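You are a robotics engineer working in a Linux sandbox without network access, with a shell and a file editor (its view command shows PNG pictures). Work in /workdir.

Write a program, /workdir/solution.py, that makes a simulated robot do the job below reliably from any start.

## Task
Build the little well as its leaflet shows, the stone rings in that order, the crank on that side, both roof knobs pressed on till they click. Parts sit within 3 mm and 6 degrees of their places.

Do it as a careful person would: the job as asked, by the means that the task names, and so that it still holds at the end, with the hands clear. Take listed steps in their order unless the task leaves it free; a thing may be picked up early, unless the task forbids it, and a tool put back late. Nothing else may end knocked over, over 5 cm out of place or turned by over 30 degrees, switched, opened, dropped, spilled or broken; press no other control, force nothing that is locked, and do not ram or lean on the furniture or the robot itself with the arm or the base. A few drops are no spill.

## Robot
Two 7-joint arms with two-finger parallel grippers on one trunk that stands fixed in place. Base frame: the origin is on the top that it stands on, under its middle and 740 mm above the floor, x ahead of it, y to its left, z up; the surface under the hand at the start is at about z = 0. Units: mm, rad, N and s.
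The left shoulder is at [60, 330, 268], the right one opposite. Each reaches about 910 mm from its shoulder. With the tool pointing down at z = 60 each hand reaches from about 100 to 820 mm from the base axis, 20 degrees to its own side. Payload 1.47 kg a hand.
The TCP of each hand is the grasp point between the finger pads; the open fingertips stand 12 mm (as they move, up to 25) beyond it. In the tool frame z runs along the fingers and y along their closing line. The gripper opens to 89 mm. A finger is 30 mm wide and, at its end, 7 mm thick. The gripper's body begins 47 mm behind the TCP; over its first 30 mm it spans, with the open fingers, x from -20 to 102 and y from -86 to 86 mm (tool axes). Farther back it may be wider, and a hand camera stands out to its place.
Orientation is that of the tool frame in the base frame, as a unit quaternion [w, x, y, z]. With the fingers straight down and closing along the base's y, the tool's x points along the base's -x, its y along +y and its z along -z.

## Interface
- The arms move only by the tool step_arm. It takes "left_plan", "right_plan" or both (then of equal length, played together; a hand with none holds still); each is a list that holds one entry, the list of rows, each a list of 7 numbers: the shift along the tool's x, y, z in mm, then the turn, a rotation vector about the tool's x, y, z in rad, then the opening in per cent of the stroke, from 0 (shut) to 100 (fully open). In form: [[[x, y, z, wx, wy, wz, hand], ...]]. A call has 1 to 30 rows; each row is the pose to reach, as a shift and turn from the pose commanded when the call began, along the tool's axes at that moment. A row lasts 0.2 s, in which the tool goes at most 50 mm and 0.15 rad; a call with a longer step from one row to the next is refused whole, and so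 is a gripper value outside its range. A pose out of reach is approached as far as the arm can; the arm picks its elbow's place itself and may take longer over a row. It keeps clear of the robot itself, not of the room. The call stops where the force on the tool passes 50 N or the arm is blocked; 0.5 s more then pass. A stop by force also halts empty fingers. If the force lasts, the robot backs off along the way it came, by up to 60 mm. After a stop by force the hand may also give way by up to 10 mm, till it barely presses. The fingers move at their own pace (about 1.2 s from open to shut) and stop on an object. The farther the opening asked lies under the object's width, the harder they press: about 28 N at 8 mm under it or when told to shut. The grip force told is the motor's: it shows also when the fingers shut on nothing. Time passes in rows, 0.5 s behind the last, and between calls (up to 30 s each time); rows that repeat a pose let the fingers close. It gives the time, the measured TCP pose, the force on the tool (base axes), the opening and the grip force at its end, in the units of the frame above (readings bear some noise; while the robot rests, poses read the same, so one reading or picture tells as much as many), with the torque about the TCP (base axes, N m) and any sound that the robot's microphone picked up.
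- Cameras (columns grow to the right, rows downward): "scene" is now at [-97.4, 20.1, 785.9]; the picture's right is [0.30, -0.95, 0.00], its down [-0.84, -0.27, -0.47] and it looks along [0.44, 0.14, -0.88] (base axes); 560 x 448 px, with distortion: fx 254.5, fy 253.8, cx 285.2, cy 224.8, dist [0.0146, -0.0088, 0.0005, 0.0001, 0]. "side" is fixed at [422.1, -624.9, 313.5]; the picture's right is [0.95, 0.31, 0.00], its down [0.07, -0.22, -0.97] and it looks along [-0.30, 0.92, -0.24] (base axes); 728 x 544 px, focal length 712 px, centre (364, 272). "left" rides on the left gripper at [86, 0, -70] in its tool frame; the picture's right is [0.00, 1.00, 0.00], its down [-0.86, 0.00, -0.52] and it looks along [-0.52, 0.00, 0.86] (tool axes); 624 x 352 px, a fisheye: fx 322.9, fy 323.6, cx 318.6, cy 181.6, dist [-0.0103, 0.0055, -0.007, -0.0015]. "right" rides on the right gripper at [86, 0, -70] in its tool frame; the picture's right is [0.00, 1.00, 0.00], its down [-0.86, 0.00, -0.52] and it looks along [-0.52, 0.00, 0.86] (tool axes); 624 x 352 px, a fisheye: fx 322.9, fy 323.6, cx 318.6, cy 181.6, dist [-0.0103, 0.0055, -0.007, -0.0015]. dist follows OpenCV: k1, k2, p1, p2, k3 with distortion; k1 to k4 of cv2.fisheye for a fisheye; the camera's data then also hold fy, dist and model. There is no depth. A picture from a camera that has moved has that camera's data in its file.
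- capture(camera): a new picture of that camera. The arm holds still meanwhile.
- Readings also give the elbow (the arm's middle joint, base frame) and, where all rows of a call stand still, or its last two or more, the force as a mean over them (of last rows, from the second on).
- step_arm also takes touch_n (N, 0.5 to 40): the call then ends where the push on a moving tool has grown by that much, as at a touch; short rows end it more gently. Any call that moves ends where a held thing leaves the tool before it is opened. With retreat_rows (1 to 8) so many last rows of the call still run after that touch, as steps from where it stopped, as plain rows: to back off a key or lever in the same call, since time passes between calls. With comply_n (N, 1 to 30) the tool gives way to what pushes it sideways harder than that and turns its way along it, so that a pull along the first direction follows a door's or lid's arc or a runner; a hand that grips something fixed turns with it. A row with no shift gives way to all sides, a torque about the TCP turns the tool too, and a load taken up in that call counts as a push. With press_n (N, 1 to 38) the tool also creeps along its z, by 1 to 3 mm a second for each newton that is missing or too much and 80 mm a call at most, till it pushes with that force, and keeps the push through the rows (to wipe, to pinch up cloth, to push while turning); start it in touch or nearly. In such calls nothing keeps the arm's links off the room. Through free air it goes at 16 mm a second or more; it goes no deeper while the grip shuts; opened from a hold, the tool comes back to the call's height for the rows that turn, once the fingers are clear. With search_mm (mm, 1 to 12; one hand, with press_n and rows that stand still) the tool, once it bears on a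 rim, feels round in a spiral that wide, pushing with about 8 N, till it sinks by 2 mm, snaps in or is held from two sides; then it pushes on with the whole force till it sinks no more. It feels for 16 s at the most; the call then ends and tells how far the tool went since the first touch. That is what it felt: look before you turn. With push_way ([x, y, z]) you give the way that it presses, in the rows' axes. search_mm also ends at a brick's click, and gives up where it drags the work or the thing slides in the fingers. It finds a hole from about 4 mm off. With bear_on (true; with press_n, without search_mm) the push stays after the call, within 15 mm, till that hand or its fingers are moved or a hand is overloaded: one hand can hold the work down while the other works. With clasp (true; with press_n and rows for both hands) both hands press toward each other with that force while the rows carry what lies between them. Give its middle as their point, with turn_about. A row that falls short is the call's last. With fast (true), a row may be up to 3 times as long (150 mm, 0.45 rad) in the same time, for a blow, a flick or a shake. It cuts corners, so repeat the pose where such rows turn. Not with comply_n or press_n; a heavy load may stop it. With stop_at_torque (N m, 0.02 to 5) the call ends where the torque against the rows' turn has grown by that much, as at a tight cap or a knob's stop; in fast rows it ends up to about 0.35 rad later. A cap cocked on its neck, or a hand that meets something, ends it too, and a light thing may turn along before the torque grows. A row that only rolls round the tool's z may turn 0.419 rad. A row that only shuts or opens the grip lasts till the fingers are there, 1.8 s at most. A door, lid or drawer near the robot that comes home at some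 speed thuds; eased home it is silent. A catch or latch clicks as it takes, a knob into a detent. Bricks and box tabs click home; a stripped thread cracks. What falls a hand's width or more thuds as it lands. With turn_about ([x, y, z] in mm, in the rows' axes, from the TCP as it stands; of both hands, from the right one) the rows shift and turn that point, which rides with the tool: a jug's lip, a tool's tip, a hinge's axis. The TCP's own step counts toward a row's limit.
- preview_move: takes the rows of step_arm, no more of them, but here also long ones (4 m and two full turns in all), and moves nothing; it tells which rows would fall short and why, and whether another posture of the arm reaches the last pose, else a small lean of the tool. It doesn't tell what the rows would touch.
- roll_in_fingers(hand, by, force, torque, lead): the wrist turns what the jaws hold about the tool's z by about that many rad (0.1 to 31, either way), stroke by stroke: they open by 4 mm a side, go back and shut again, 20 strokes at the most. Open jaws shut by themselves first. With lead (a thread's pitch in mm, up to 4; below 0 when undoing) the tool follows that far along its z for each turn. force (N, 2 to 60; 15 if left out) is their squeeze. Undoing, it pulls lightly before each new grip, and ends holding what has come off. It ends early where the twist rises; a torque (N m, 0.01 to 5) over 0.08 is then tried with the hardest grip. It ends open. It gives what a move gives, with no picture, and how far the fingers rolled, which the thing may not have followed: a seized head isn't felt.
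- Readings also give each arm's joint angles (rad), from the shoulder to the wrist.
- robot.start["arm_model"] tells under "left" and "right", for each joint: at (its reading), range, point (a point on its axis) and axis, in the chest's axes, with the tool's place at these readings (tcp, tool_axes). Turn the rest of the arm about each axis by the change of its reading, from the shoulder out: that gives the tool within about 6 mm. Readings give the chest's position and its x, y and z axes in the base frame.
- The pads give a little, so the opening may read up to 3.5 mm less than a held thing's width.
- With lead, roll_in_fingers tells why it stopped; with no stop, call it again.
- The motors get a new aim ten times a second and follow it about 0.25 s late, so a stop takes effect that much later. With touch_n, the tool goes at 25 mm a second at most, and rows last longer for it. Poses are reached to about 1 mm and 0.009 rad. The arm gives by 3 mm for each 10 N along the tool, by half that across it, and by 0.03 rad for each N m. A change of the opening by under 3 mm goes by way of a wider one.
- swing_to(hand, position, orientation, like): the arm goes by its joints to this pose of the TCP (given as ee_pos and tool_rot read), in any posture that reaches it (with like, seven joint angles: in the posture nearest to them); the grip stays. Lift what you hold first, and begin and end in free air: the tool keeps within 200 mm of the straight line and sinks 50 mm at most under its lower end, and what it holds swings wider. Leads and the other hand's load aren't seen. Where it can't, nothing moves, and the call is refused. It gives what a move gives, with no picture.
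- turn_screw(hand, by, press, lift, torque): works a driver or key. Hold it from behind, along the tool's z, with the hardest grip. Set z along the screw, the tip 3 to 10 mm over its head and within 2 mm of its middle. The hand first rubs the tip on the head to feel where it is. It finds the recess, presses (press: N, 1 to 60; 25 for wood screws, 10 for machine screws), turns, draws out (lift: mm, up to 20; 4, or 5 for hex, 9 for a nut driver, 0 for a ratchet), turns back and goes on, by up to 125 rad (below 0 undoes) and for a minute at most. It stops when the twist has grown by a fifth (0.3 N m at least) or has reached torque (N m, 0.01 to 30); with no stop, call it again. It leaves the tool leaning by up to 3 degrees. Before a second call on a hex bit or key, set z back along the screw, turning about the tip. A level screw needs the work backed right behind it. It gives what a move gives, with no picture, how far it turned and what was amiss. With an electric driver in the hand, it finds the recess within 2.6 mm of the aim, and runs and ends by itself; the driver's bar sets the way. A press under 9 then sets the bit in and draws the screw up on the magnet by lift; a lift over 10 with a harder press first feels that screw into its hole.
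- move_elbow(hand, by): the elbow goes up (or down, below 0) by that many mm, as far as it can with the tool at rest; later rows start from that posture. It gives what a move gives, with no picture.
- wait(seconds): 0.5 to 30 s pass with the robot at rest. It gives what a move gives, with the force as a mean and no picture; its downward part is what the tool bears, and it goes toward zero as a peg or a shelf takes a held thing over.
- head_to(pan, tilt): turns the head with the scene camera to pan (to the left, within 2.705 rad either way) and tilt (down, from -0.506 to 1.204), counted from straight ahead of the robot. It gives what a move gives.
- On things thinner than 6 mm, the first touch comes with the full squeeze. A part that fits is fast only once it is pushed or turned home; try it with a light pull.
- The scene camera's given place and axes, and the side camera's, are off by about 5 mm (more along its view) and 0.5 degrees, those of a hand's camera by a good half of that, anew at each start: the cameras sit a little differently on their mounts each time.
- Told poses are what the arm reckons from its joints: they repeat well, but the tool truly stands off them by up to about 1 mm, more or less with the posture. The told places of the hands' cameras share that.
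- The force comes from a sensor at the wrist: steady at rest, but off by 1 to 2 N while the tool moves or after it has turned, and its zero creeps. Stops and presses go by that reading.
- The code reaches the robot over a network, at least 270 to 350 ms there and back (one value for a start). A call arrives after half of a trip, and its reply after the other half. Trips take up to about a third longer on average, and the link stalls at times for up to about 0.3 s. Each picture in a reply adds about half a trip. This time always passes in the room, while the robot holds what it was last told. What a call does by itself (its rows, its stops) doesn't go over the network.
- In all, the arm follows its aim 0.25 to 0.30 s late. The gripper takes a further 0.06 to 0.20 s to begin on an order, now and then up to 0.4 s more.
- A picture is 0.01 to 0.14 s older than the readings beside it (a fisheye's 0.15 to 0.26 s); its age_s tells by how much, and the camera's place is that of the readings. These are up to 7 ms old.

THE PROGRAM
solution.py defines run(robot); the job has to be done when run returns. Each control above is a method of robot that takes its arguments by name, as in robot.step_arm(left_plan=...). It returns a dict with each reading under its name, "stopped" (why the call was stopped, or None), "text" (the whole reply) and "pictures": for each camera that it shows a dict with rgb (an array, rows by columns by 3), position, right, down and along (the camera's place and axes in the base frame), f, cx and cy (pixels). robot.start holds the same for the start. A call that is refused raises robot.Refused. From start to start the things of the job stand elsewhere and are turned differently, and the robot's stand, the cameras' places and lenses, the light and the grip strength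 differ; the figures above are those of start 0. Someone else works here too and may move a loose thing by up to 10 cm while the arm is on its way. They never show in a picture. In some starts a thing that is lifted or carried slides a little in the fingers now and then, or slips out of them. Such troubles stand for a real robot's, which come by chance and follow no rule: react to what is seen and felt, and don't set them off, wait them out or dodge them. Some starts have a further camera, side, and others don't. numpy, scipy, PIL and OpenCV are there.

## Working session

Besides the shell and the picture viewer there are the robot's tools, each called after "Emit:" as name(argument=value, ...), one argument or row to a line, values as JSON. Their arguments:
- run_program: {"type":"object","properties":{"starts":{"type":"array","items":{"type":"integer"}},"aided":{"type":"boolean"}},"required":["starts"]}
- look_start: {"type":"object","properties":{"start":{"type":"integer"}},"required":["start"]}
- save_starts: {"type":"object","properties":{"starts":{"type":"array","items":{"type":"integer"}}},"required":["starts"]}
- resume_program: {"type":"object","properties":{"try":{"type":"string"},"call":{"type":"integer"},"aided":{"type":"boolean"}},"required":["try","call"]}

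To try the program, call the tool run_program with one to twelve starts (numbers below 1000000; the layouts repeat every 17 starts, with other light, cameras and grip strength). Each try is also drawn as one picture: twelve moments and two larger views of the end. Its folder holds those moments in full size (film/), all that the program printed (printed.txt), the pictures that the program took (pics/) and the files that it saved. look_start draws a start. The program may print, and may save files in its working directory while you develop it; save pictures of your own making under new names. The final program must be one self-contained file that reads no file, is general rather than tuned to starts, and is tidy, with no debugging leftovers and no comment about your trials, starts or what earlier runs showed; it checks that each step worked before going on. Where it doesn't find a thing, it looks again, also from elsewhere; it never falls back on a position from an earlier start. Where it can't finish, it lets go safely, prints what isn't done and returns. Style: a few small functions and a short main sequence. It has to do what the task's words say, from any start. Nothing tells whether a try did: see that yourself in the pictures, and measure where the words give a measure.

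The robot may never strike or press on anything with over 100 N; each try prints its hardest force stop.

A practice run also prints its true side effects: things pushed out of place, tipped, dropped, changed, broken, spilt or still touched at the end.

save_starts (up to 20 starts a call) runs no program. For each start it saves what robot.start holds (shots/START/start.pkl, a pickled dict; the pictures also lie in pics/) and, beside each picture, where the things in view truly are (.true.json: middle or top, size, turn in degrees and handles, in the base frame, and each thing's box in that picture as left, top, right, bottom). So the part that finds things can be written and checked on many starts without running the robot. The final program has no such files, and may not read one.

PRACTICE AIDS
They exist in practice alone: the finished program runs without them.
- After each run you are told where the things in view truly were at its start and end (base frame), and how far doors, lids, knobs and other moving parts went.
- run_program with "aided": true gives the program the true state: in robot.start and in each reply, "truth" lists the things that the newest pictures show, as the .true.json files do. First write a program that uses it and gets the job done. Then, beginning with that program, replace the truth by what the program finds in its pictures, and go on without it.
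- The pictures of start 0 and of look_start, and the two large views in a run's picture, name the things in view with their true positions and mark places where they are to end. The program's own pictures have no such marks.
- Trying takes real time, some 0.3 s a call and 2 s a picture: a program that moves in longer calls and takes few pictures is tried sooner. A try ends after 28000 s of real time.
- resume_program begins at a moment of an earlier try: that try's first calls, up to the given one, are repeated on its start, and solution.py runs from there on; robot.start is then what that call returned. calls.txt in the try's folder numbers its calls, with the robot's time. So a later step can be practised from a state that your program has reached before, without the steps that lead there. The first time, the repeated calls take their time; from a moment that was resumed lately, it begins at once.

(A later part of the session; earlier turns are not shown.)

```bash
cd /workdir && cat src/55_leaflet.py src/60_pick.py src/70_put.py src/80_job.py
```

```text
# ---------------------------------------------------------------- reading the leaflet

# Patches of the sheet: the flanks of the rings in steps 2 and 3, in the order in which they go on,
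# and the two ends of the well as drawn from above, where the crank may stand out.
RING_MARKS = [dots(u + np.r_[-10:-4.9:0.5, 5:10.1:0.5], v + np.r_[-4:3.1:0.5], [0])
              for u, v in ((-50, 222.5), (-50, 240), (50.5, 225), (50.5, 241))]
CRANK_MARKS = [dots(u + np.r_[-6:6.1:0.5], np.r_[43:53:0.5], [0]) for u in (170, 78)]

# Where a part belongs on the base, how far above that it meets what guides it, and the sockets whose posts do that.
Place = namedtuple("Place", "pose depth guides", defaults=[()])


def inks(arm, room, marks):
    """Yields the tints in patches of the leaflet, against its paper, from one viewpoint after another."""
    leaflet = room.leaflet
    for far, aside, tilt in itertools.product((175, 215), (0, 15, -15), (0, 15)):
        sheet = leaflet.pose @ SHEET
        way = (sheet @ turn(-tilt, aside))[:3, 2] * -1
        poses = arm.view_poses(moved(sheet, np.vstack(marks).mean(0)), [way], [far])
        if arm.travel(poses, 30 * abs((poses @ arm.mount)[:, 2, 0])) is None:
            continue
        view = arm.look()
        leaflet.pose = fit(leaflet.kind.shape, leaflet.pose, [view, *room.views[:2]], (8, 8, 0, 0, 0, 2)).pose
        if view.sees(moved(leaflet.pose @ SHEET, np.vstack(marks))).all():
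            around = [mark.mean(0) + dots(np.r_[-24:25:2], np.r_[-6:7:2], [0]) for mark in marks]
            tints, papers = ([view.tints(moved(leaflet.pose @ SHEET, mark)) for mark in some] for some in (marks, around))
            yield [tint - paper[paper[:, 0] > np.percentile(paper[:, 0], 80)].mean(0) for tint, paper in zip(tints, papers)]


def lead(values):
    """By how much the greatest value exceeds the next."""
    return np.diff(np.sort(values))[-1]


def read_rings(arm, room):
    """The rings from the bottom up: the reddest drawn is the red one, and the warmest other one the cream one."""
    for patches in inks(arm, room, RING_MARKS):
        tints = np.array([patch[patch[:, 0] < np.median(patch[:, 0])].mean(0) for patch in patches])
        red = tints[:, 1].argmax()
        warmth = np.where(np.arange(4) == red, -1, tints[:, 1] + tints[:, 2])
        log('rings', tints[:, 1], warmth)
        if lead(tints[:, 1]) > 0.06 and lead(warmth) > 0.02:
            return [{red: "red ring", warmth.argmax(): "cream ring"}.get(k, "grey ring") for k in range(4)]
    raise Trouble("couldn't read the order of the rings")


def read_crank(arm, room):
    """The windlass's turn on the base: 0 with its crank on the right, 180 with it on the left."""
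    for patches in inks(arm, room, CRANK_MARKS):
        wood = [np.percentile(patch[:, 1], 98) for patch in patches]
        log('crank', np.array(wood))
        if lead(wood) > 0.05:
            return 180 * np.argmax(wood)
    raise Trouble("couldn't read the side of the crank")


def read_steps(arm, room):
    rings, crank = read_rings(arm, room), read_crank(arm, room)
    return [*((name, Place(SHAFT @ shift(z=12 * k), 46 - 12 * k)) for k, name in enumerate(rings)),
            ("pail", Place(SEAT, 6)),
            *(("post", Place(socket, 18)) for socket in SOCKETS[::-1]),
            ("windlass", Place(shift(0, 8.3, 87.6) @ turn(z=crank), 9, (0, 1))),
            ("beam", Place(shift(0, 20, 126), 45, (0, 1))),
            ("roof", Place(shift(0, 20, 127), 35, (0, 1))),
            *(("knob", Place(SOCKETS[k] @ shift(z=150), 7, (k,))) for k in (0, 1))]
# ---------------------------------------------------------------- picking up

LEANS = np.array([0, 8, -8, 16, -16, 24, -24, 32, -32])
GAP = 7  # between each open finger and the part


def grasp(kind, lean):
    """The tool's pose in the frame of a part that it holds with this lean about the closing line."""
    width, height, floor, _ = kind.pinch
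    aside = np.clip(lean / 2, -9, 9)
    over = (height - floor - (15 - abs(aside)) * np.sin(np.radians(abs(lean)))) / np.cos(np.radians(lean))
    return shift(z=height) @ turn(y=lean) @ DOWN @ shift(aside, 0, over - fingertip(width))


def spins(period):
    return np.array([turn(z=yaw) for yaw in range(0, 360, period or 15)])


def awkwardness(arm, room, part, tools):
    """The cost of having the hand round the part at these poses: infinite if it can't get there untouched."""
    width = part.kind.pinch.width
    spheres = np.vstack([hand_spheres(width), hand_spheres(width + 2 * GAP)])
    solids = room.things([part]) + room.fixed() + arm.column
    clear = np.min([arm.hand_room(shift(z=rise) @ tools, spheres, solids) for rise in (0, 15, 35)], 0)
    low = arm.hand_room(tools, spheres[spheres[:, 3] > 10], room.floor()) < 0
    cost = np.where(clear > 1, 40 / np.maximum(clear, 1) + 8 * low, np.inf)
    for rise in (0, 70):
        fits = np.isfinite(cost)
        cost[fits] += arm.postures(shift(z=rise) @ tools[fits])[1] / 4 if fits.any() else 0
    for pose in room.shunned:
        near = norm((tools - pose)[:, :2, 3], axis=1) < 80
        cost += 20 * near * np.exp(-2 * ((tools - pose)[:, :3, :3] ** 2).sum((1, 2)))
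    return cost


def raised(arm, room, tools):
    """The poses lifted until the hand and its load are well over the things."""
    rises, solids = np.arange(150, 0, -6), room.things() + room.floor()
    clear = np.cumprod([arm.hand_room(shift(z=rise) @ tools, arm.hand, solids) > 12 for rise in rises], 0)
    return np.array([shift(z=rises[max(count - 1, 0)]) @ tool for count, tool in zip(clear.sum(0), tools)])


def lift(arm, room):
    arm.move(raised(arm, room, arm.aim[None])[0], 15)


def go_over(arm, room, tools, costs):
    """Goes over the best of the poses from which the tool can come straight down; gives its index."""
    order = np.argsort(costs)[:np.isfinite(costs).sum()]
    for some in (order[k:k + 12] for k in range(0, len(order), 12)):
        best = arm.travel(raised(arm, room, tools[some]), costs[some], tools[some])
        if best is not None:
            return some[best]
    raise Trouble("found no clear way")


def come_down(arm, tool, force):
    """Goes over the pose and then down to it; tells whether a touch stopped it."""
    arm.move(shift(z=max(spot(arm.aim)[2] - spot(tool)[2], 0)) @ tool)
    return arm.feel(tool, 5, force)


def hold_options(arm, room, part, goal):
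    """All ways to hold the part, and what each costs in picking it up and in putting it at the goal."""
    kind = part.kind
    yaws = np.array([turn(z=yaw + half) for yaw in kind.pinch.yaws for half in (0, 180)])
    holds = yaws @ np.array([grasp(kind, lean) for lean in LEANS])[:, None]
    take, give = (awkwardness(arm, room, part, pose @ holds.reshape(-1, 4, 4)).reshape(holds.shape[:2])
                  for pose in (part.pose, goal))
    if kind.period == 0:
        give = give.min(1, keepdims=True)
    if kind.period == 180:
        give = np.minimum(give[:, ::2], give[:, 1::2]).repeat(2, 1)
    return holds.reshape(-1, 4, 4), (take + give + abs(LEANS)[:, None] / 2).ravel()


def apart(kind, a, b):
    """How far a part's ends are from each other's in two poses, whichever way round it looks the same."""
    ends = kind.probes[[0, -1]] * (bool(kind.period), bool(kind.period), 1)
    return min(norm(moved(a, ends) - moved(b @ spin, ends), axis=1).max() for spin in spins(kind.period))


def look_again(arm, room, part):
    """Finds the part anew under the hand; tells whether it still lay where it was taken to be."""
    thing = room.block if part in room.block.riders else part
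    view, before = arm.look(), thing.pose
    found = settle(thing.laden, before, [view], room.things([thing, *thing.riders]))
    other = room.search(thing, [view], spot(before), (170, 170))
    log('look', part.name, found.score, untwist(inv(before) @ found.pose)[[0, 1, 5]], 'other', other.score, apart(thing.kind, before, other.pose) if other.score else None)
    DEV('hover', arm, part, view, before, found.pose)
    found = other if other.score > 1.1 * found.score else found
    if found.score > SURE:
        thing.move_to(found.pose)
    else:
        room.views = [view]
        find(arm, room, thing, spot(before))
    return found.score > SURE and apart(thing.kind, before, thing.pose) < 8


def pick(arm, room, part, goal):
    """Picks the part up in a way that lets it be put at the goal."""
    kind = part.kind
    arm.set_grip(kind.pinch.width + 2 * GAP)
    for _ in range(4):
        holds, costs = hold_options(arm, room, part, goal)
        hold = holds[go_over(arm, room, part.pose @ holds, costs)]
        if look_again(arm, room, part):
            break
    else:
        raise Trouble(f"the {part.name} didn't stay put")
    tool = min(part.pose @ spins(kind.period) @ hold, key=lambda pose: norm(untwist(inv(arm.pose) @ pose)[3:]))
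    if come_down(arm, tool, 5):
        raise Trouble(f"touched something on the way to the {part.name}")
    view = arm.look()
    found = fit(kind.shape, part.pose, [view], (2, 2, 0, 0, 0, 2), room.things([part]))
    log('between', found.score, found.seen, untwist(inv(part.pose) @ found.pose)[[0, 1, 5]], 'hold', untwist(inv(DOWN) @ tool)[3:])
    DEV('between', arm, part, view, part.pose)
    if found.score < SURE:
        raise Trouble(f"the {part.name} isn't between the fingers")
    arm.set_grip(0)
    log('shut', arm.opening)
    if abs(arm.opening - kind.pinch.width + 1) > 4:
        raise Trouble(f"missed the {part.name}")
    if part in room.block.riders:
        room.block.riders.remove(part)
    elif spot(part.pose)[2] < 2:
        room.vacant.append(part.pose)
    DEV('gripped', arm, part)
    arm.carry(part, inv(hold))
    lift(arm, room)
# ---------------------------------------------------------------- putting in place

# Tries at an opening, in steps along the camera's way of looking, which is measured worst, and across it.
NUDGES = 0.9 * np.array([(0, 0), (0, 0), (1, 0), (-1, 0), (0, 1), (0, -1), (2, 0), (-2, 0), (1, 1), (-1, -1), (1, -1), (-1, 1)])


def measure_hold(arm, room, views):
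    """Works out from pictures how the part sits in the fingers, where it may have slid."""
    part = arm.part
    for view in views:
        pose, shape = view.tool @ arm.held, part.kind.shape
        pinch = view.tool @ shift(*moved(arm.held, (0, 0, part.kind.pinch.height)))
        firm = fit(shape, pose, [view], (1.5, 1.5, 0.3, 1, 1.5, 0.5), room.things(), pinch)
        slid = fit(shape, pose, [view], (4, 1, 9, 1, 10, 1), room.things(), pinch)
        six = lambda found: untwist(inv(pinch) @ found.pose @ inv(pose) @ pinch)
        log('hold firm', firm.score, six(firm)[[0, 1, 4]], 'slid', slid.score, six(slid)[[0, 2, 4]], 'SLID' * (slid.score > 1.3 * firm.score))
        DEV('measure', arm, part, view, arm.held, room.base.pose)
        found = slid if slid.score > 1.3 * firm.score else firm
        if found.score < SURE:
            raise Trouble(f"can't make out the {part.name} in the fingers")
        arm.carry(part, inv(view.tool) @ found.pose)
        view.screens += placed(found.pose, shape)


def measure_base(room, views):
    """Sets the base's pose right, as this posture of the arm sees it, and works out how the posts lean."""
    base = room.base
    found = fit(base.kind.shape, base.pose, views, (3, 3, 0.5, 0, 0, 1), room.things([base]))
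    log('base', found.score, found.seen, untwist(inv(base.pose) @ found.pose)[[0, 1, 2, 5]])
    if found.score > 0.35:
        base.move_to(found.pose)
    for post in room.posts.values() if len(views) > 1 else ():
        found = fit(post.kind.shape, post.pose, views, (0.5, 0.5, 0, 3, 3, 1), room.things([post]), post.pose @ shift(z=9))
        log('  post', found.score, found.seen, moved(inv(room.base.pose) @ found.pose, (0, 0, 157))[:2])
        if found.score > 0.35 and found.seen > 0.07:
            post.pose = found.pose


def side_views(arm):
    """Pictures from the left and right of where the hand is, to see past what it holds."""
    middle, views = arm.aim, []
    for side in (1, -1):
        poses = [shift(*side * far * middle[:3, 1] + (0, 0, up)) @ middle for far in (90, 65, 40) for up in (0, 30)]
        arm.move(next(filter(arm.can_move, poses), middle))
        views.append(arm.look())
        arm.move(middle)
    return views


def entry_shift(room, place):
    """The motion that takes a part from straight over its place to where the leaning posts meet it."""
    if not place.guides:
        return np.eye(4)
    height = (0, 0, 157 if spot(place.pose)[2] > 112 else 87)
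    upright = np.array([moved(room.base.pose @ SOCKETS[k], height)[:2] for k in place.guides])
    leaning = np.array([moved(room.posts[k].pose, height)[:2] for k in place.guides])
    ways = [(points[-1] - points[0]) @ (1, 1j) for points in (upright, leaning)]
    yaw = np.angle(ways[1] * ways[0].conjugate(), deg=True) if len(place.guides) > 1 else 0
    return shift(*leaning.mean(0)) @ turn(z=yaw) @ shift(*-upright.mean(0))


def bring(arm, room, place):
    """Carries the part over its place and measures both; gives the pose on the base that the part is to take."""
    goals = place.pose @ spins(arm.part.kind.period)
    tools = room.base.pose @ goals @ inv(arm.held)
    blind = [hidden(room.things(), moved(tool, arm.load[:, :3]), spot(tool @ arm.mount)).mean()
             for tool in shift(z=place.depth) @ tools]
    goal = goals[go_over(arm, room, tools, awkwardness(arm, room, arm.part, tools) + 40 * np.array(blind))]
    views = side_views(arm) if place.guides else [arm.look()]
    measure_hold(arm, room, views)
    measure_base(room, views)
    return goal


def insert(arm, room, place, goal, nudge):
    """Lowers the part into its place, bringing leaning posts upright with it; gives how far it stayed short."""
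    ahead = unit(arm.aim[:3, 0] * (1, 1, 0))
    home = shift(*nudge[0] * ahead + nudge[1] * np.cross(ahead, (0, 0, 1))) @ room.base.pose @ goal @ inv(arm.held)
    entry = entry_shift(room, place) @ home
    if arm.part.name == "knob":
        home = entry
    if not (come_down(arm, shift(z=place.depth + 4) @ entry, 5) or arm.feel(shift(z=place.depth - 5) @ entry, 1.5, 5)):
        if not arm.feel(shift(z=min(2, place.depth - 5)) @ home, 4, 8):
            arm.feel(shift(z=-4) @ home, 1, 6)
    log('insert', nudge, 'short', spot(arm.pose)[2] - spot(home)[2], 'of', place.depth, 'foot', (spot(arm.pose @ arm.held) - spot(home @ arm.held))[:2])
    return spot(arm.pose)[2] - spot(home)[2]


def put(arm, room, place):
    """Puts the held part in its place and lets go of it."""
    goal, part = bring(arm, room, place), arm.part
    for nudge in NUDGES:
        short = insert(arm, room, place, goal, nudge)
        if -3.5 < short < min(4, place.depth - 2.5):
            release(arm, room, room.base.pose @ goal)
            return
        DEV('down', arm, part, arm.look(), arm.held, room.base.pose)
        if 0.7 < short - place.depth < 8:
            # It met the rim early, so it is farther along the camera's line of sight than it seemed.
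            sight = spot(arm.held) - spot(arm.mount)
            arm.carry(part, shift(*sight * (place.depth - short) / (arm.aim[2, :3] @ sight)) @ arm.held)
        arm.move(shift(z=max(place.depth - short, 0) + 14) @ arm.aim, 8)
        measure_hold(arm, room, [arm.look()])
    raise Trouble(f"the {part.name} didn't go in")


def release(arm, room, pose):
    part = arm.part
    arm.carry(None, None)
    part.pose = pose
    arm.set_grip(part.kind.pinch.width + 2 * GAP)
    lift(arm, room)


def is_in_place(arm, room, part, place):
    """Looks from both sides whether the part sits where it belongs, and if so counts it to the base."""
    views = side_views(arm)
    measure_base(room, views)
    goals = room.base.pose @ place.pose @ spins(part.kind.period)
    middle = shift(z=part.kind.probes[:, 2].mean())
    goal = min(goals, key=lambda goal: norm(goal - part.pose))
    found = fit(part.kind.shape, goal, views, (5, 5, 5, 4, 4, 4 * bool(part.kind.period)), room.things([part]), goal @ middle)
    off = untwist(inv(goal @ middle) @ found.pose @ middle)
    log('check', found.score, found.seen, off)
    for view in views: DEV('check', arm, part, view, goal)
    if found.score > SURE and norm(off[:2]) < 6 and abs(off[2]) < 3 and norm(off[3:5]) < 6:
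        part.pose = found.pose if part.name == "post" else goal
        room.base.riders.append(part)
        return True
    return False
# ---------------------------------------------------------------- the job

def recover(arm, room, part):
    """After trouble: lifts the hand, and finds the part again if it has left the fingers."""
    room.shunned.append(arm.pose)
    if arm.part:
        try:
            arm.set_grip(0)
        except Trouble:
            arm.carry(None, None)
            room.views = []
    if not arm.part:
        arm.set_grip(part.kind.pinch.width + 2 * GAP)
    lift(arm, room)
    if part.pose is None and not arm.part:
        find(arm, room, part, spot(arm.pose))


def fit_part(arm, room, name, place):
    """Does one step of the leaflet, trying anew after trouble."""
    goal = room.base.pose @ place.pose
    parts = [part for part in room.parts if part.name == name and part not in room.base.riders]
    part = min(parts, key=lambda part: hold_options(arm, room, part, goal)[1].min()) if len(parts) > 1 else parts[0]
    room.shunned = []
    for _ in range(5):
        try:
            if not arm.part:
                pick(arm, room, part, goal)
            put(arm, room, place)
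            if is_in_place(arm, room, part, place):
                return
            raise Trouble(f"the {name} doesn't sit right")
        except Trouble as trouble:
            print(f"Trying anew: {trouble}")
            log('TROUBLE', str(trouble), arm.reply['clock'], spot(arm.pose))
            recover(arm, room, part)
    raise Trouble(f"gave up on the {name}")


def set_down(arm, room):
    """Stands the held part on a free spot of the table."""
    poses = np.array([shift(*spot(pose)[:2]) @ spin for pose in room.vacant for spin in spins(30)])
    tools = poses @ inv(arm.held)
    best = go_over(arm, room, tools, awkwardness(arm, room, arm.part, tools))
    come_down(arm, shift(z=-8) @ tools[best], 4)
    release(arm, room, poses[best])


def run(robot):
    room = Room()
    arm = Arm(robot, "left", room)
    steps = RESUME(arm, room)
    try:
        if not steps:
            room.wall = 13 + arm.leftmost()
            park(Arm(robot, "right", room), room)
            survey(arm, room)
            steps = read_steps(arm, room)
            log('wall', room.wall, 'base', untwist(room.base.pose), len(room.views))
        while steps:
            DEV('step', arm, room, steps)
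            fit_part(arm, room, *steps[0])
            steps.pop(0)
    except Trouble as trouble:
        print(f"Not done: {trouble}; left to fit: {', '.join(name for name, _ in steps) or 'all'}")
        log('FAILED', str(trouble))
    log('END', arm.reply['clock'], time.process_time())
```

```bash
cd /workdir && cat dev/log.py dev/rec.py dev/dry.py dev/dryall.sh dev/ed.py resume.sh lg.sh
```

```text
import pickle, time, base64
np.set_printoptions(precision=2, suppress=True, linewidth=250)
LOG = open('log.txt', 'w') if __name__ != 'solution' else None
RECORD = []
RECFILE = open('record.pks', 'wb') if LOG else None
CALLS = [0]
STATE = None
def log(*a):
    print(*[('%.2f' % x if isinstance(x, float) else x) for x in a], file=LOG, flush=True)
_init = View.__init__
def _look(self):
    reply = self.robot.capture(camera=self.name); picture = reply['pictures'][self.name]; CALLS[0] += 1
    view = View(picture, self)
    view.raw = (picture, {k: x for k, x in self.reply.items() if k not in ('pictures', 'truth')} | {'truth': reply.get('truth')}, self.mount_error)
    try:
        truth = reply.get('truth') or []
        truth = truth['things'] if isinstance(truth, dict) else truth
        for t in truth if self.part else ():
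            pose = self.pose @ self.held
            mine = moved(pose, {'post': (0, -6, 78.5), 'windlass': (11.7, 6, 6), 'beam': (0, 0, 5), 'roof': (0, 0, 18.5), 'knob': (0, 0, 9), 'pail': (0, 0, 16.5)}.get(self.part.name, (0, 0, 6)))
            if self.part.name.split()[-1] == t['name'].split()[-1] and norm(np.array(t['centre']) - mine) < 11.5:
                log('    truth-mine in tool', (np.array(t['centre']) - mine) @ self.pose[:3, :3], 'yaw', t['yaw'] - heading(pose) if self.part.kind.period else '', 'tilt', t['tilt'])
    except Exception as e:
        log('truth?', repr(e))
    ALL.append(view.raw); pickle.dump(ALL.pop(), ALLFILE); ALLFILE.flush()
    return view
Arm.look = _look
ALL = []; ALLFILE = open('all.pks', 'wb') if LOG else None
def DEV(tag, arm, *a):
    if tag == 'step':
        room, steps = a; k = 12 - len(steps)
        log('== STEP', k, steps[0][0], 'clock', arm.reply['clock'], 'cpu', time.process_time(), 'call', CALLS[0])
        pickle.dump(dict(k=k, calls=CALLS[0], start={x: y for x, y in START[0].items() if x not in ('pictures', 'truth')} | {'pictures': {n: {x: y for x, y in p.items() if x != 'rgb'} for n, p in START[0]['pictures'].items()}},
                         mount=arm.mount_error, aim=arm.aim, grip=arm.grip, wall=room.wall, clutter=room.clutter, idle=[tuple(s) for s in room.idle_arm], vacant=room.vacant, steps=[(n, tuple(p)) for n, p in steps],
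                         poses=[t.pose for t in (room.base, room.leaflet, room.block)], parts=[(t.name, t.pose, t in room.base.riders, t in room.block.riders) for t in room.parts]), open(f'state{k}.pkl', 'wb'))
        return
    if tag == 'gripped':
        a = (a[0], arm.look(), a[0].pose)
    RECORD.append((tag, a[0].name, a[1].raw, a[2:]))
    pickle.dump(RECORD.pop(), RECFILE); RECFILE.flush()
START = []
_ainit = Arm.__init__
def _anew(self, robot, name, room):
    now = robot.start
    if STATE: robot.start = STATE['start']
    START.append(robot.start)
    _ainit(self, robot, name, room)
    robot.start = self.reply = now
Arm.__init__ = _anew
def RESUME(arm, room):
    if not STATE: return []
    s = STATE; CALLS[0] = s['calls']
    arm.mount_error, arm.aim, arm.grip = s['mount'], s['aim'], s['grip']
    room.wall, room.wall_strength, room.clutter, room.idle_arm = s['wall'], 9, s['clutter'], [Solid(*x) for x in s['idle']]
    room.base.pose, room.leaflet.pose, room.block.pose = s['poses']
    room.parts = [Thing(n, p) for n, p, *_ in s['parts']]; room.vacant = s['vacant']
    room.base.riders, room.block.riders = ([t for t, x in zip(room.parts, s['parts']) if x[k]] for k in (2, 3))
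    arm.step([arm.aim])
    return [(n, Place(*p)) for n, p in s['steps']]
_call = Arm.call
def _logged(self, control, aim, **arguments):
    CALLS[0] += 1
    try:
        return _call(self, control, aim, **arguments)
    finally:
        for line in self.reply['text'].split('\n'):
            if any(w in line for w in ('leant', 'click', 'thud', 'sound', 'heard')): log('  TEXT', line[:200])
        stop = self.reply['stopped']
        if stop and 'changed by as much as was asked' not in stop: log('  STOP', control, stop[:160], 'opening', self.opening)
Arm.call = _logged
import sys; sys.path.insert(0,'/workdir/dev')
from data import *
def items(d):
    if os.path.exists(d+'/record.pkl'): return pickle.load(open(d+'/record.pkl','rb'))
    f=open(d+'/record.pks','rb'); out=[]
    while f.peek(1): out.append(pickle.load(f))
    return out
def record(run,only=None):
    d=glob.glob('/workdir/runs/%s*'%run)[0]; s=int(d.split('start')[-1])%17
    arm=Arm(FakeRobot(start(s)),'left',None); out=[]
    for tag,name,(pic,rd,me),extra in items(d):
        if only and name not in only: continue
        a=Arm.__new__(Arm); a.__dict__.update(arm.__dict__); a.reply=rd; a.mount_error=me
        v=View(pic,a); v.tag,v.name,v.extra,v.pic=tag,name,extra,pic; out.append(v)
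    return out
def zoom(v,centre,half=(80,60),sc=4,solids=(),screens=(),cols=((0,0,255),(0,255,0),(255,0,0))):
    im=bright(v.pic['rgb'][...,::-1].copy()) if hasattr(v,'pic') else bgr(v)
    im=cv2.resize(im,None,fx=sc,fy=sc,interpolation=cv2.INTER_CUBIC)
    for S_,c in zip(solids,cols): draw(im,v,S_,c,sc,screens)
    u,w=(v.project(np.array(centre,float))*sc).astype(int); hx,hy=half[0]*sc,half[1]*sc
    im=cv2.copyMakeBorder(im,hy*3,hy*3,hx*3,hx*3,cv2.BORDER_CONSTANT)
    return im[w+2*hy:w+4*hy,u+2*hx:u+4*hx][::-1,::-1].copy()
def tile(ims,cols=3,f='/workdir/dev/m.png'):
    h=max(i.shape[0] for i in ims); w=max(i.shape[1] for i in ims); rows=(len(ims)+cols-1)//cols
    out=np.zeros((rows*h,cols*w,3),np.uint8)
    for k,i in enumerate(ims): out[k//cols*h:k//cols*h+i.shape[0],k%cols*w:k%cols*w+i.shape[1]]=i
    cv2.imwrite(f,out)
def every(run):
    d=glob.glob('/workdir/runs/%s*'%run)[0]; s=int(d.split('start')[-1])%17
    room=Room(); arm=Arm(FakeRobot(start(s)),'left',room); out=[]; f=open(d+'/all.pks','rb')
    while f.peek(1):
        pic,rd,me=pickle.load(f)
        a=Arm.__new__(Arm); a.__dict__.update(arm.__dict__); a.reply=rd; a.mount_error=me
        v=View(pic,a); v.pic=pic; v.truth=rd.get('truth'); out.append(v)
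    return out
def state(run,k):
    d=glob.glob('/workdir/runs/%s*'%run)[0]; s=pickle.load(open(d+'/state%d.pkl'%k,'rb'))
    room=Room(); arm=Arm(FakeRobot(s['start']),'left',room)
    arm.mount_error, arm.aim, arm.grip = s['mount'], s['aim'], s['grip']
    room.wall, room.wall_strength, room.clutter, room.idle_arm = s['wall'], 9, s['clutter'], [Solid(*x) for x in s['idle']]
    room.base.pose, room.leaflet.pose, room.block.pose = s['poses']
    room.parts = [Thing(n, p) for n, p, *_ in s['parts']]; room.vacant = s['vacant']
    room.base.riders, room.block.riders = ([t for t, x in zip(room.parts, s['parts']) if x[k]] for k in (2, 3))
    return arm,room,[(n, Place(*p)) for n, p in s['steps']]
# planning only: kinematic fake robot, perfect perception
from data import *
import time,sys,copy
def quat(P): return np.roll(Rotation.from_matrix(P[:3,:3]).as_quat(),1).tolist()
class Dry:
    class Refused(Exception): pass
    def __init__(s,st):
        s.start=st; s.r={k:v for k,v in st.items() if k not in('pictures','arm_model')}; s.r['text']=''; s.r['stopped']=None; s.arms={}; s.width=0; s.calls=0; s.minwall=1e3; s.minself=1e3; s.trace=[]
    def set(s,h,j):
        a=s.arms[h]; P=a.tools(j); s.r=dict(s.r); s.r.update({h+'_joint angles':j.tolist(),h+'_ee_pos':spot(P).tolist(),h+'_tool_rot':quat(P)})
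    def swing_to(s,hand,position,orientation,like): s.calls+=1; s.set(hand,np.array(like)); s.minself=min(s.minself,s.arms[hand].link_room(np.array([like]),s.arms[hand].room.fixed())[0]); s.trace.append(('swing',np.array(like))); return s.r
    def preview_move(s,**k): return {'text':'every row is in reach'}
    def step_arm(s,left_plan,**o):
        s.calls+=1; a=s.arms['left']; j=np.array(s.r['left_joint angles']); P=a.aim
        for row in left_plan[0]:
            goal=P@twist([*row[:3],*np.degrees(row[3:6])]); j,miss=a.converge(j[None],goal[None],6); j=j[0]
            lr=a.link_room(j[None],a.room.fixed())[0]; s.minself=min(s.minself,lr)
            if miss[0]>2 or (j<a.limits[:,0]).any() or (j>a.limits[:,1]).any(): print('   !! limit',j,miss)
        s.set('left',j); s.r['left_gripper_width']=max(row[6]*.888,s.width if row[6]==0 else 0); return s.r
def setup(s,jitter=None):
    st=start(s); rb=Dry(st); room=Room(); arm=Arm(rb,'left',room); right=Arm(rb,'right',room); rb.arms=dict(left=arm,right=right)
    room.wall=13+arm.leftmost(); park(right,room); T=runtruth(s)
    room.base.pose=T['base'][0]; room.wall=spot(room.base.pose)[1]+340; room.leaflet.pose=T['leaflet'][0]; room.block.pose=T['block'][0]; room.clutter=55
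    room.block.riders=[Thing('post',P) for P in T['post']]; room.parts=list(room.block.riders)+[Thing(k,P) for k in T if k not in('post','block','base','leaflet') for P in T[k]]
    return rb,arm,room
if __name__=='__main__':
  S.log=lambda *a:None; S.DEV=lambda *a:None
  class NoView: screens=[]
  Arm.look=lambda s:NoView(); S.look_again=lambda *a:True; S.measure_hold=lambda *a:None; S.measure_base=lambda *a:None
  S.fit=lambda shape,pose,*a,**k:Fit(pose,1.0,1.0); S.read_rings=lambda *a:['grey ring','cream ring','grey ring','red ring']; S.read_crank=lambda *a:0
  def insert(arm,room,place,goal,nudge):
    home=room.base.pose@goal@inv(arm.held); come_down(arm,home,5); h=untwist(inv(DOWN)@home); print('put lean %.0f'%np.degrees(np.arccos(-home[2,2])),end=' '); return 0
  S.insert=insert
  for s in map(int,sys.argv[1:]):
    rb,arm,room=setup(s); t=time.process_time(); print('== layout',s)
    for name,place in read_steps(arm,room):
        rb.width=KINDS[name].pinch.width; rb.minself=1e3; n=len(rb.trace); t1=time.process_time(); print('  ',name,end=' ')
        try: fit_part(arm,room,name,place)
        except Trouble as e: print('FAILED',e); break
        print('swings',len(rb.trace)-n,'room %.0f'%rb.minself,'cpu %.1f'%(time.process_time()-t1),flush=True)
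cd /workdir/dev; export OMP_NUM_THREADS=1 OPENBLAS_NUM_THREADS=1; (python3 dry.py 0 2 4 6 8 10 12 14 16 > o1.txt 2>&1 &  python3 dry.py 1 3 5 7 9 11 13 15 > o2.txt 2>&1; wait); cat o1.txt o2.txt | awk '/layout|FAIL|Trying|limit|Error|File/ || ($(NF-2)<22) || ($(NF-4)>5) || ($NF>9)' | uniq
def sub(f,a,b):
    f='/workdir/src/'+f if '/' not in f else f
    s=open(f).read(); assert s.count(a)==1,(f,a,s.count(a)); open(f,'w').write(s.replace(a,b))
def between(f,a,b,new):
    f='/workdir/src/'+f if '/' not in f else f
    s=open(f).read(); i=s.index(a); j=s.index(b,i) if b else len(s); open(f,'w').write(s[:i]+new+s[j:])
#!/bin/bash
# ./resume.sh RUN STEP : builds solution.py to go on from that step; prints the call number
cd /workdir; python3 - "$@" <<'P'
import glob,sys,base64,pickle
f=glob.glob('runs/%s*/state%s.pkl'%tuple(sys.argv[1:3]))[0]; b=open(f,'rb').read()
open('dev/state.py','w').write('STATE = pickle.loads(base64.b64decode(%r))\n'%base64.b64encode(b))
c=pickle.loads(b)['calls']; print(f,'call',c, [l for l in open(f.rsplit('/',1)[0]+'/calls.txt') if l.startswith('%d '%c)])
P
./build.sh dev/log.py dev/state.py
#!/bin/bash
grep -v "STOP step_arm stopped in row .* (left hand): the force on the tool changed" /workdir/runs/$1*/log.txt | cut -c1-${2:-220}
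```

```bash
cd /workdir && cat dev/pl.py dev/data.py dev/v9.py dev/w13.py && ls runs && cd dev && python3 pl.py 2 5 12 13 2>&1 | tail -5
```

```text
from data import *
def plan_img(things,title='',sc=0.8,c0=None):
    im=np.full((int(560*sc),int(640*sc),3),255,np.uint8)
    def px(p): return (int((600-p[1])*sc),int((520-p[0])*sc))
    cv2.circle(im,px((60,330)),int(64*sc),(0,0,0),1); cv2.circle(im,px((0,0)),int(47*sc),(0,0,0),1)
    for name,P in things:
        sol=placed(P,KINDS[name].shape); p,_=outline(sol,np.array([0,0,1e4]),2)
        col={'post':(0,0,255),'block':(0,120,200),'base':(0,150,0)}.get(name,(200,0,0))
        for q in p:
            x,y=px(q)
            if 0<=x<im.shape[1] and 0<=y<im.shape[0]: im[y,x]=col
    cv2.putText(im,title,(5,15),0,0.5,(0,0,0))
    return im
if __name__=='__main__':
    from rec import tile
    ims=[]
    for s in [0,2,3,4,5,6,7,8,9,10,11,12,13,14,15,16]:
        T=runtruth(s); ims.append(plan_img([(k,P) for k in T for P in T[k] if k!='leaflet'],str(s),0.62))
    tile(ims,4)
import sys,glob,pickle,numpy as np,cv2
sys.path.insert(0,'/workdir'); sys.path.insert(0,'/workdir/dev')
import solution as S
from solution import *
from plan import truth,BASE
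from ortho import stack
from sheet import bright
np.set_printoptions(precision=2,suppress=True,linewidth=200)
class FakeRobot:
    class Refused(Exception): pass
    def __init__(s,start): s.start=start
def start(s): return pickle.load(open(f'/workdir/shots/{s}/start.pkl','rb'))
def raw(s): return pickle.load(open(sorted(glob.glob(f'/workdir/runs/00[789]_start{s}/data.pkl'))[-1],'rb'))
def views(s,room=None):
    arm=Arm(FakeRobot(start(s)),'left',room); out=[]
    for tag,pic,rd in raw(s):
        arm.reply=rd; v=View(pic,arm); v.tag=tag; out.append(v)
    return arm,out
def bgr(v): return bright(np.clip(v.rgb,0,255).astype(np.uint8)[...,::-1].copy())
def draw(im,v,solids,col=(0,0,255),sc=1,screens=()):
    eye=spot(v.camera); p,_=outline(solids,eye,1.0); ok=~hidden(solids,p,eye)&v.sees(p,screens)
    for x,y in (v.project(p[ok])+0.5)*sc-0.5:
        im[int(round(y)),int(round(x))]=col
    return im
import re,os
def runtruth(s):
    T={}
    for t in truth(s):
        c=np.array(t['centre'],float); P=shift(c[0],c[1])@turn(z=t['yaw']); n=t['name']
        k={'grey stone ring':'grey ring','cream stone ring':'cream ring','red stone ring':'red ring','toy pail':'pail','well post':'post','windlass':'windlass','tie beam':'beam','well roof':'roof','roof knob':'knob','well leaflet':'leaflet'}.get(n)
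        if k=='post': P=P@shift(0,6,5)
        if k=='windlass': P=P@shift(-11.7,-6,0)
        if k: T.setdefault(k,[]).append(P)
    a,b=T['post']; T['block']=[shift(*((spot(a)+spot(b))/2)[:2])@turn(z=heading(a))]
    T['base']=[shift(*BASE[s])@turn(z=-90)]
    if 'leaflet' not in T: T['leaflet']=[{1:shift(633,605)@turn(z=-90),11:shift(638,188)@turn(z=-89)}[s]]
    T['leaflet']=[T['leaflet'][0]@shift(0,-98,0)]
    return T
def calviews(s,room=None):
    arm,V=views(s,room); f=f'/workdir/dev/cache_cal{s}.pkl'
    if not os.path.exists(f):
        p=calibrate(arm,KINDS['base'].shape,shift(*BASE[s])@turn(z=-90),[v for v in V if v.tag=='base']); pickle.dump((p,arm.mount_error),open(f,'wb'))
    p,arm.mount_error=pickle.load(open(f,'rb'))
    return arm,V,p
from data import *
import sys
names=("block","roof", "beam", "windlass", "red ring", "cream ring", "grey ring", "grey ring", "knob", "knob", "pail")
for s in map(int,sys.argv[1:]):
    room=Room(); arm,V,bp=calviews(s,room); T=runtruth(s); SV=[v for v in V if v.tag not in('base','leaflet')]
    room.base.pose=bp; x,y,_=spot(bp); out=[]
    for n in names:
        t=room.block if n=='block' else Thing(n)
        if n!='block': room.parts.append(t)
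        f=room.search(t,SV,(x,y),(360,420)); err=min(apart(t.kind,f.pose,P) for P in T[n]) if f.score else -1
        out.append('%s %.2f%s'%(n[:4],f.score,'' if 0<=err<6 else '(%.0f!)'%err))
        if f.score>SURE/2: t.pose=f.pose
        if n=='block': room.views=SV; find_posts(room)
    false=[]
    for n in dict.fromkeys(names):
        f=room.search(Thing(n),SV,(x,y),(360,420))
        if f.score>0.15: false.append('%s %.2f@%.0f,%.0f'%(n[:4],f.score,*spot(f.pose)[:2]))
    print(s,' '.join(out),'| FALSE',*false,flush=True)
from w7 import *
NOM={'well roof':(20,0,146),'tie beam':(20,0,131),'windlass':(14,-12,94),'roof knob':(20,52,173),'well post':(14,52,92),'toy pail':(-32,45,31)}
for s in (35,38,40,41,42,44,45,48):
    V=every('022_start%d'%s); b=np.array([*BASE[s%17],0]); last={}
    for v in V[-12:]:
        for t in tr(v,''):
            if t['name'] in NOM:
                c=np.array(t['centre'])-b; n=np.array(NOM[t['name']],float); side=''
                if n[1]==52: n[1]*=np.sign(c[1]); side='+-'[int(c[1]<0)]
                if norm(c-n)<15: last[t['name'].split()[-1]+side]=(c-n,t['tilt'])
    print(s,' '.join('%s %s t%d'%(k,*x) for k,x in sorted(last.items())))
002_start0
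003_start8
004_start16
005_start1
006_start16
007_start0
007_start16
008_start1
008_start2
008_start3
008_start4
008_start5
008_start6
008_start7
008_start8
009_start10
009_start11
009_start12
009_start13
009_start14
009_start15
009_start9
010_start9
011_start9
012_start9
013_start9
014_start9
015_start9
016_start9
017_start9
018_start26
019_start17
019_start18
019_start19
021_start1
022_start34
022_start35
022_start37
022_start38
022_start39
022_start40
022_start41
022_start42
022_start44
022_start45
022_start48
022_start49
```

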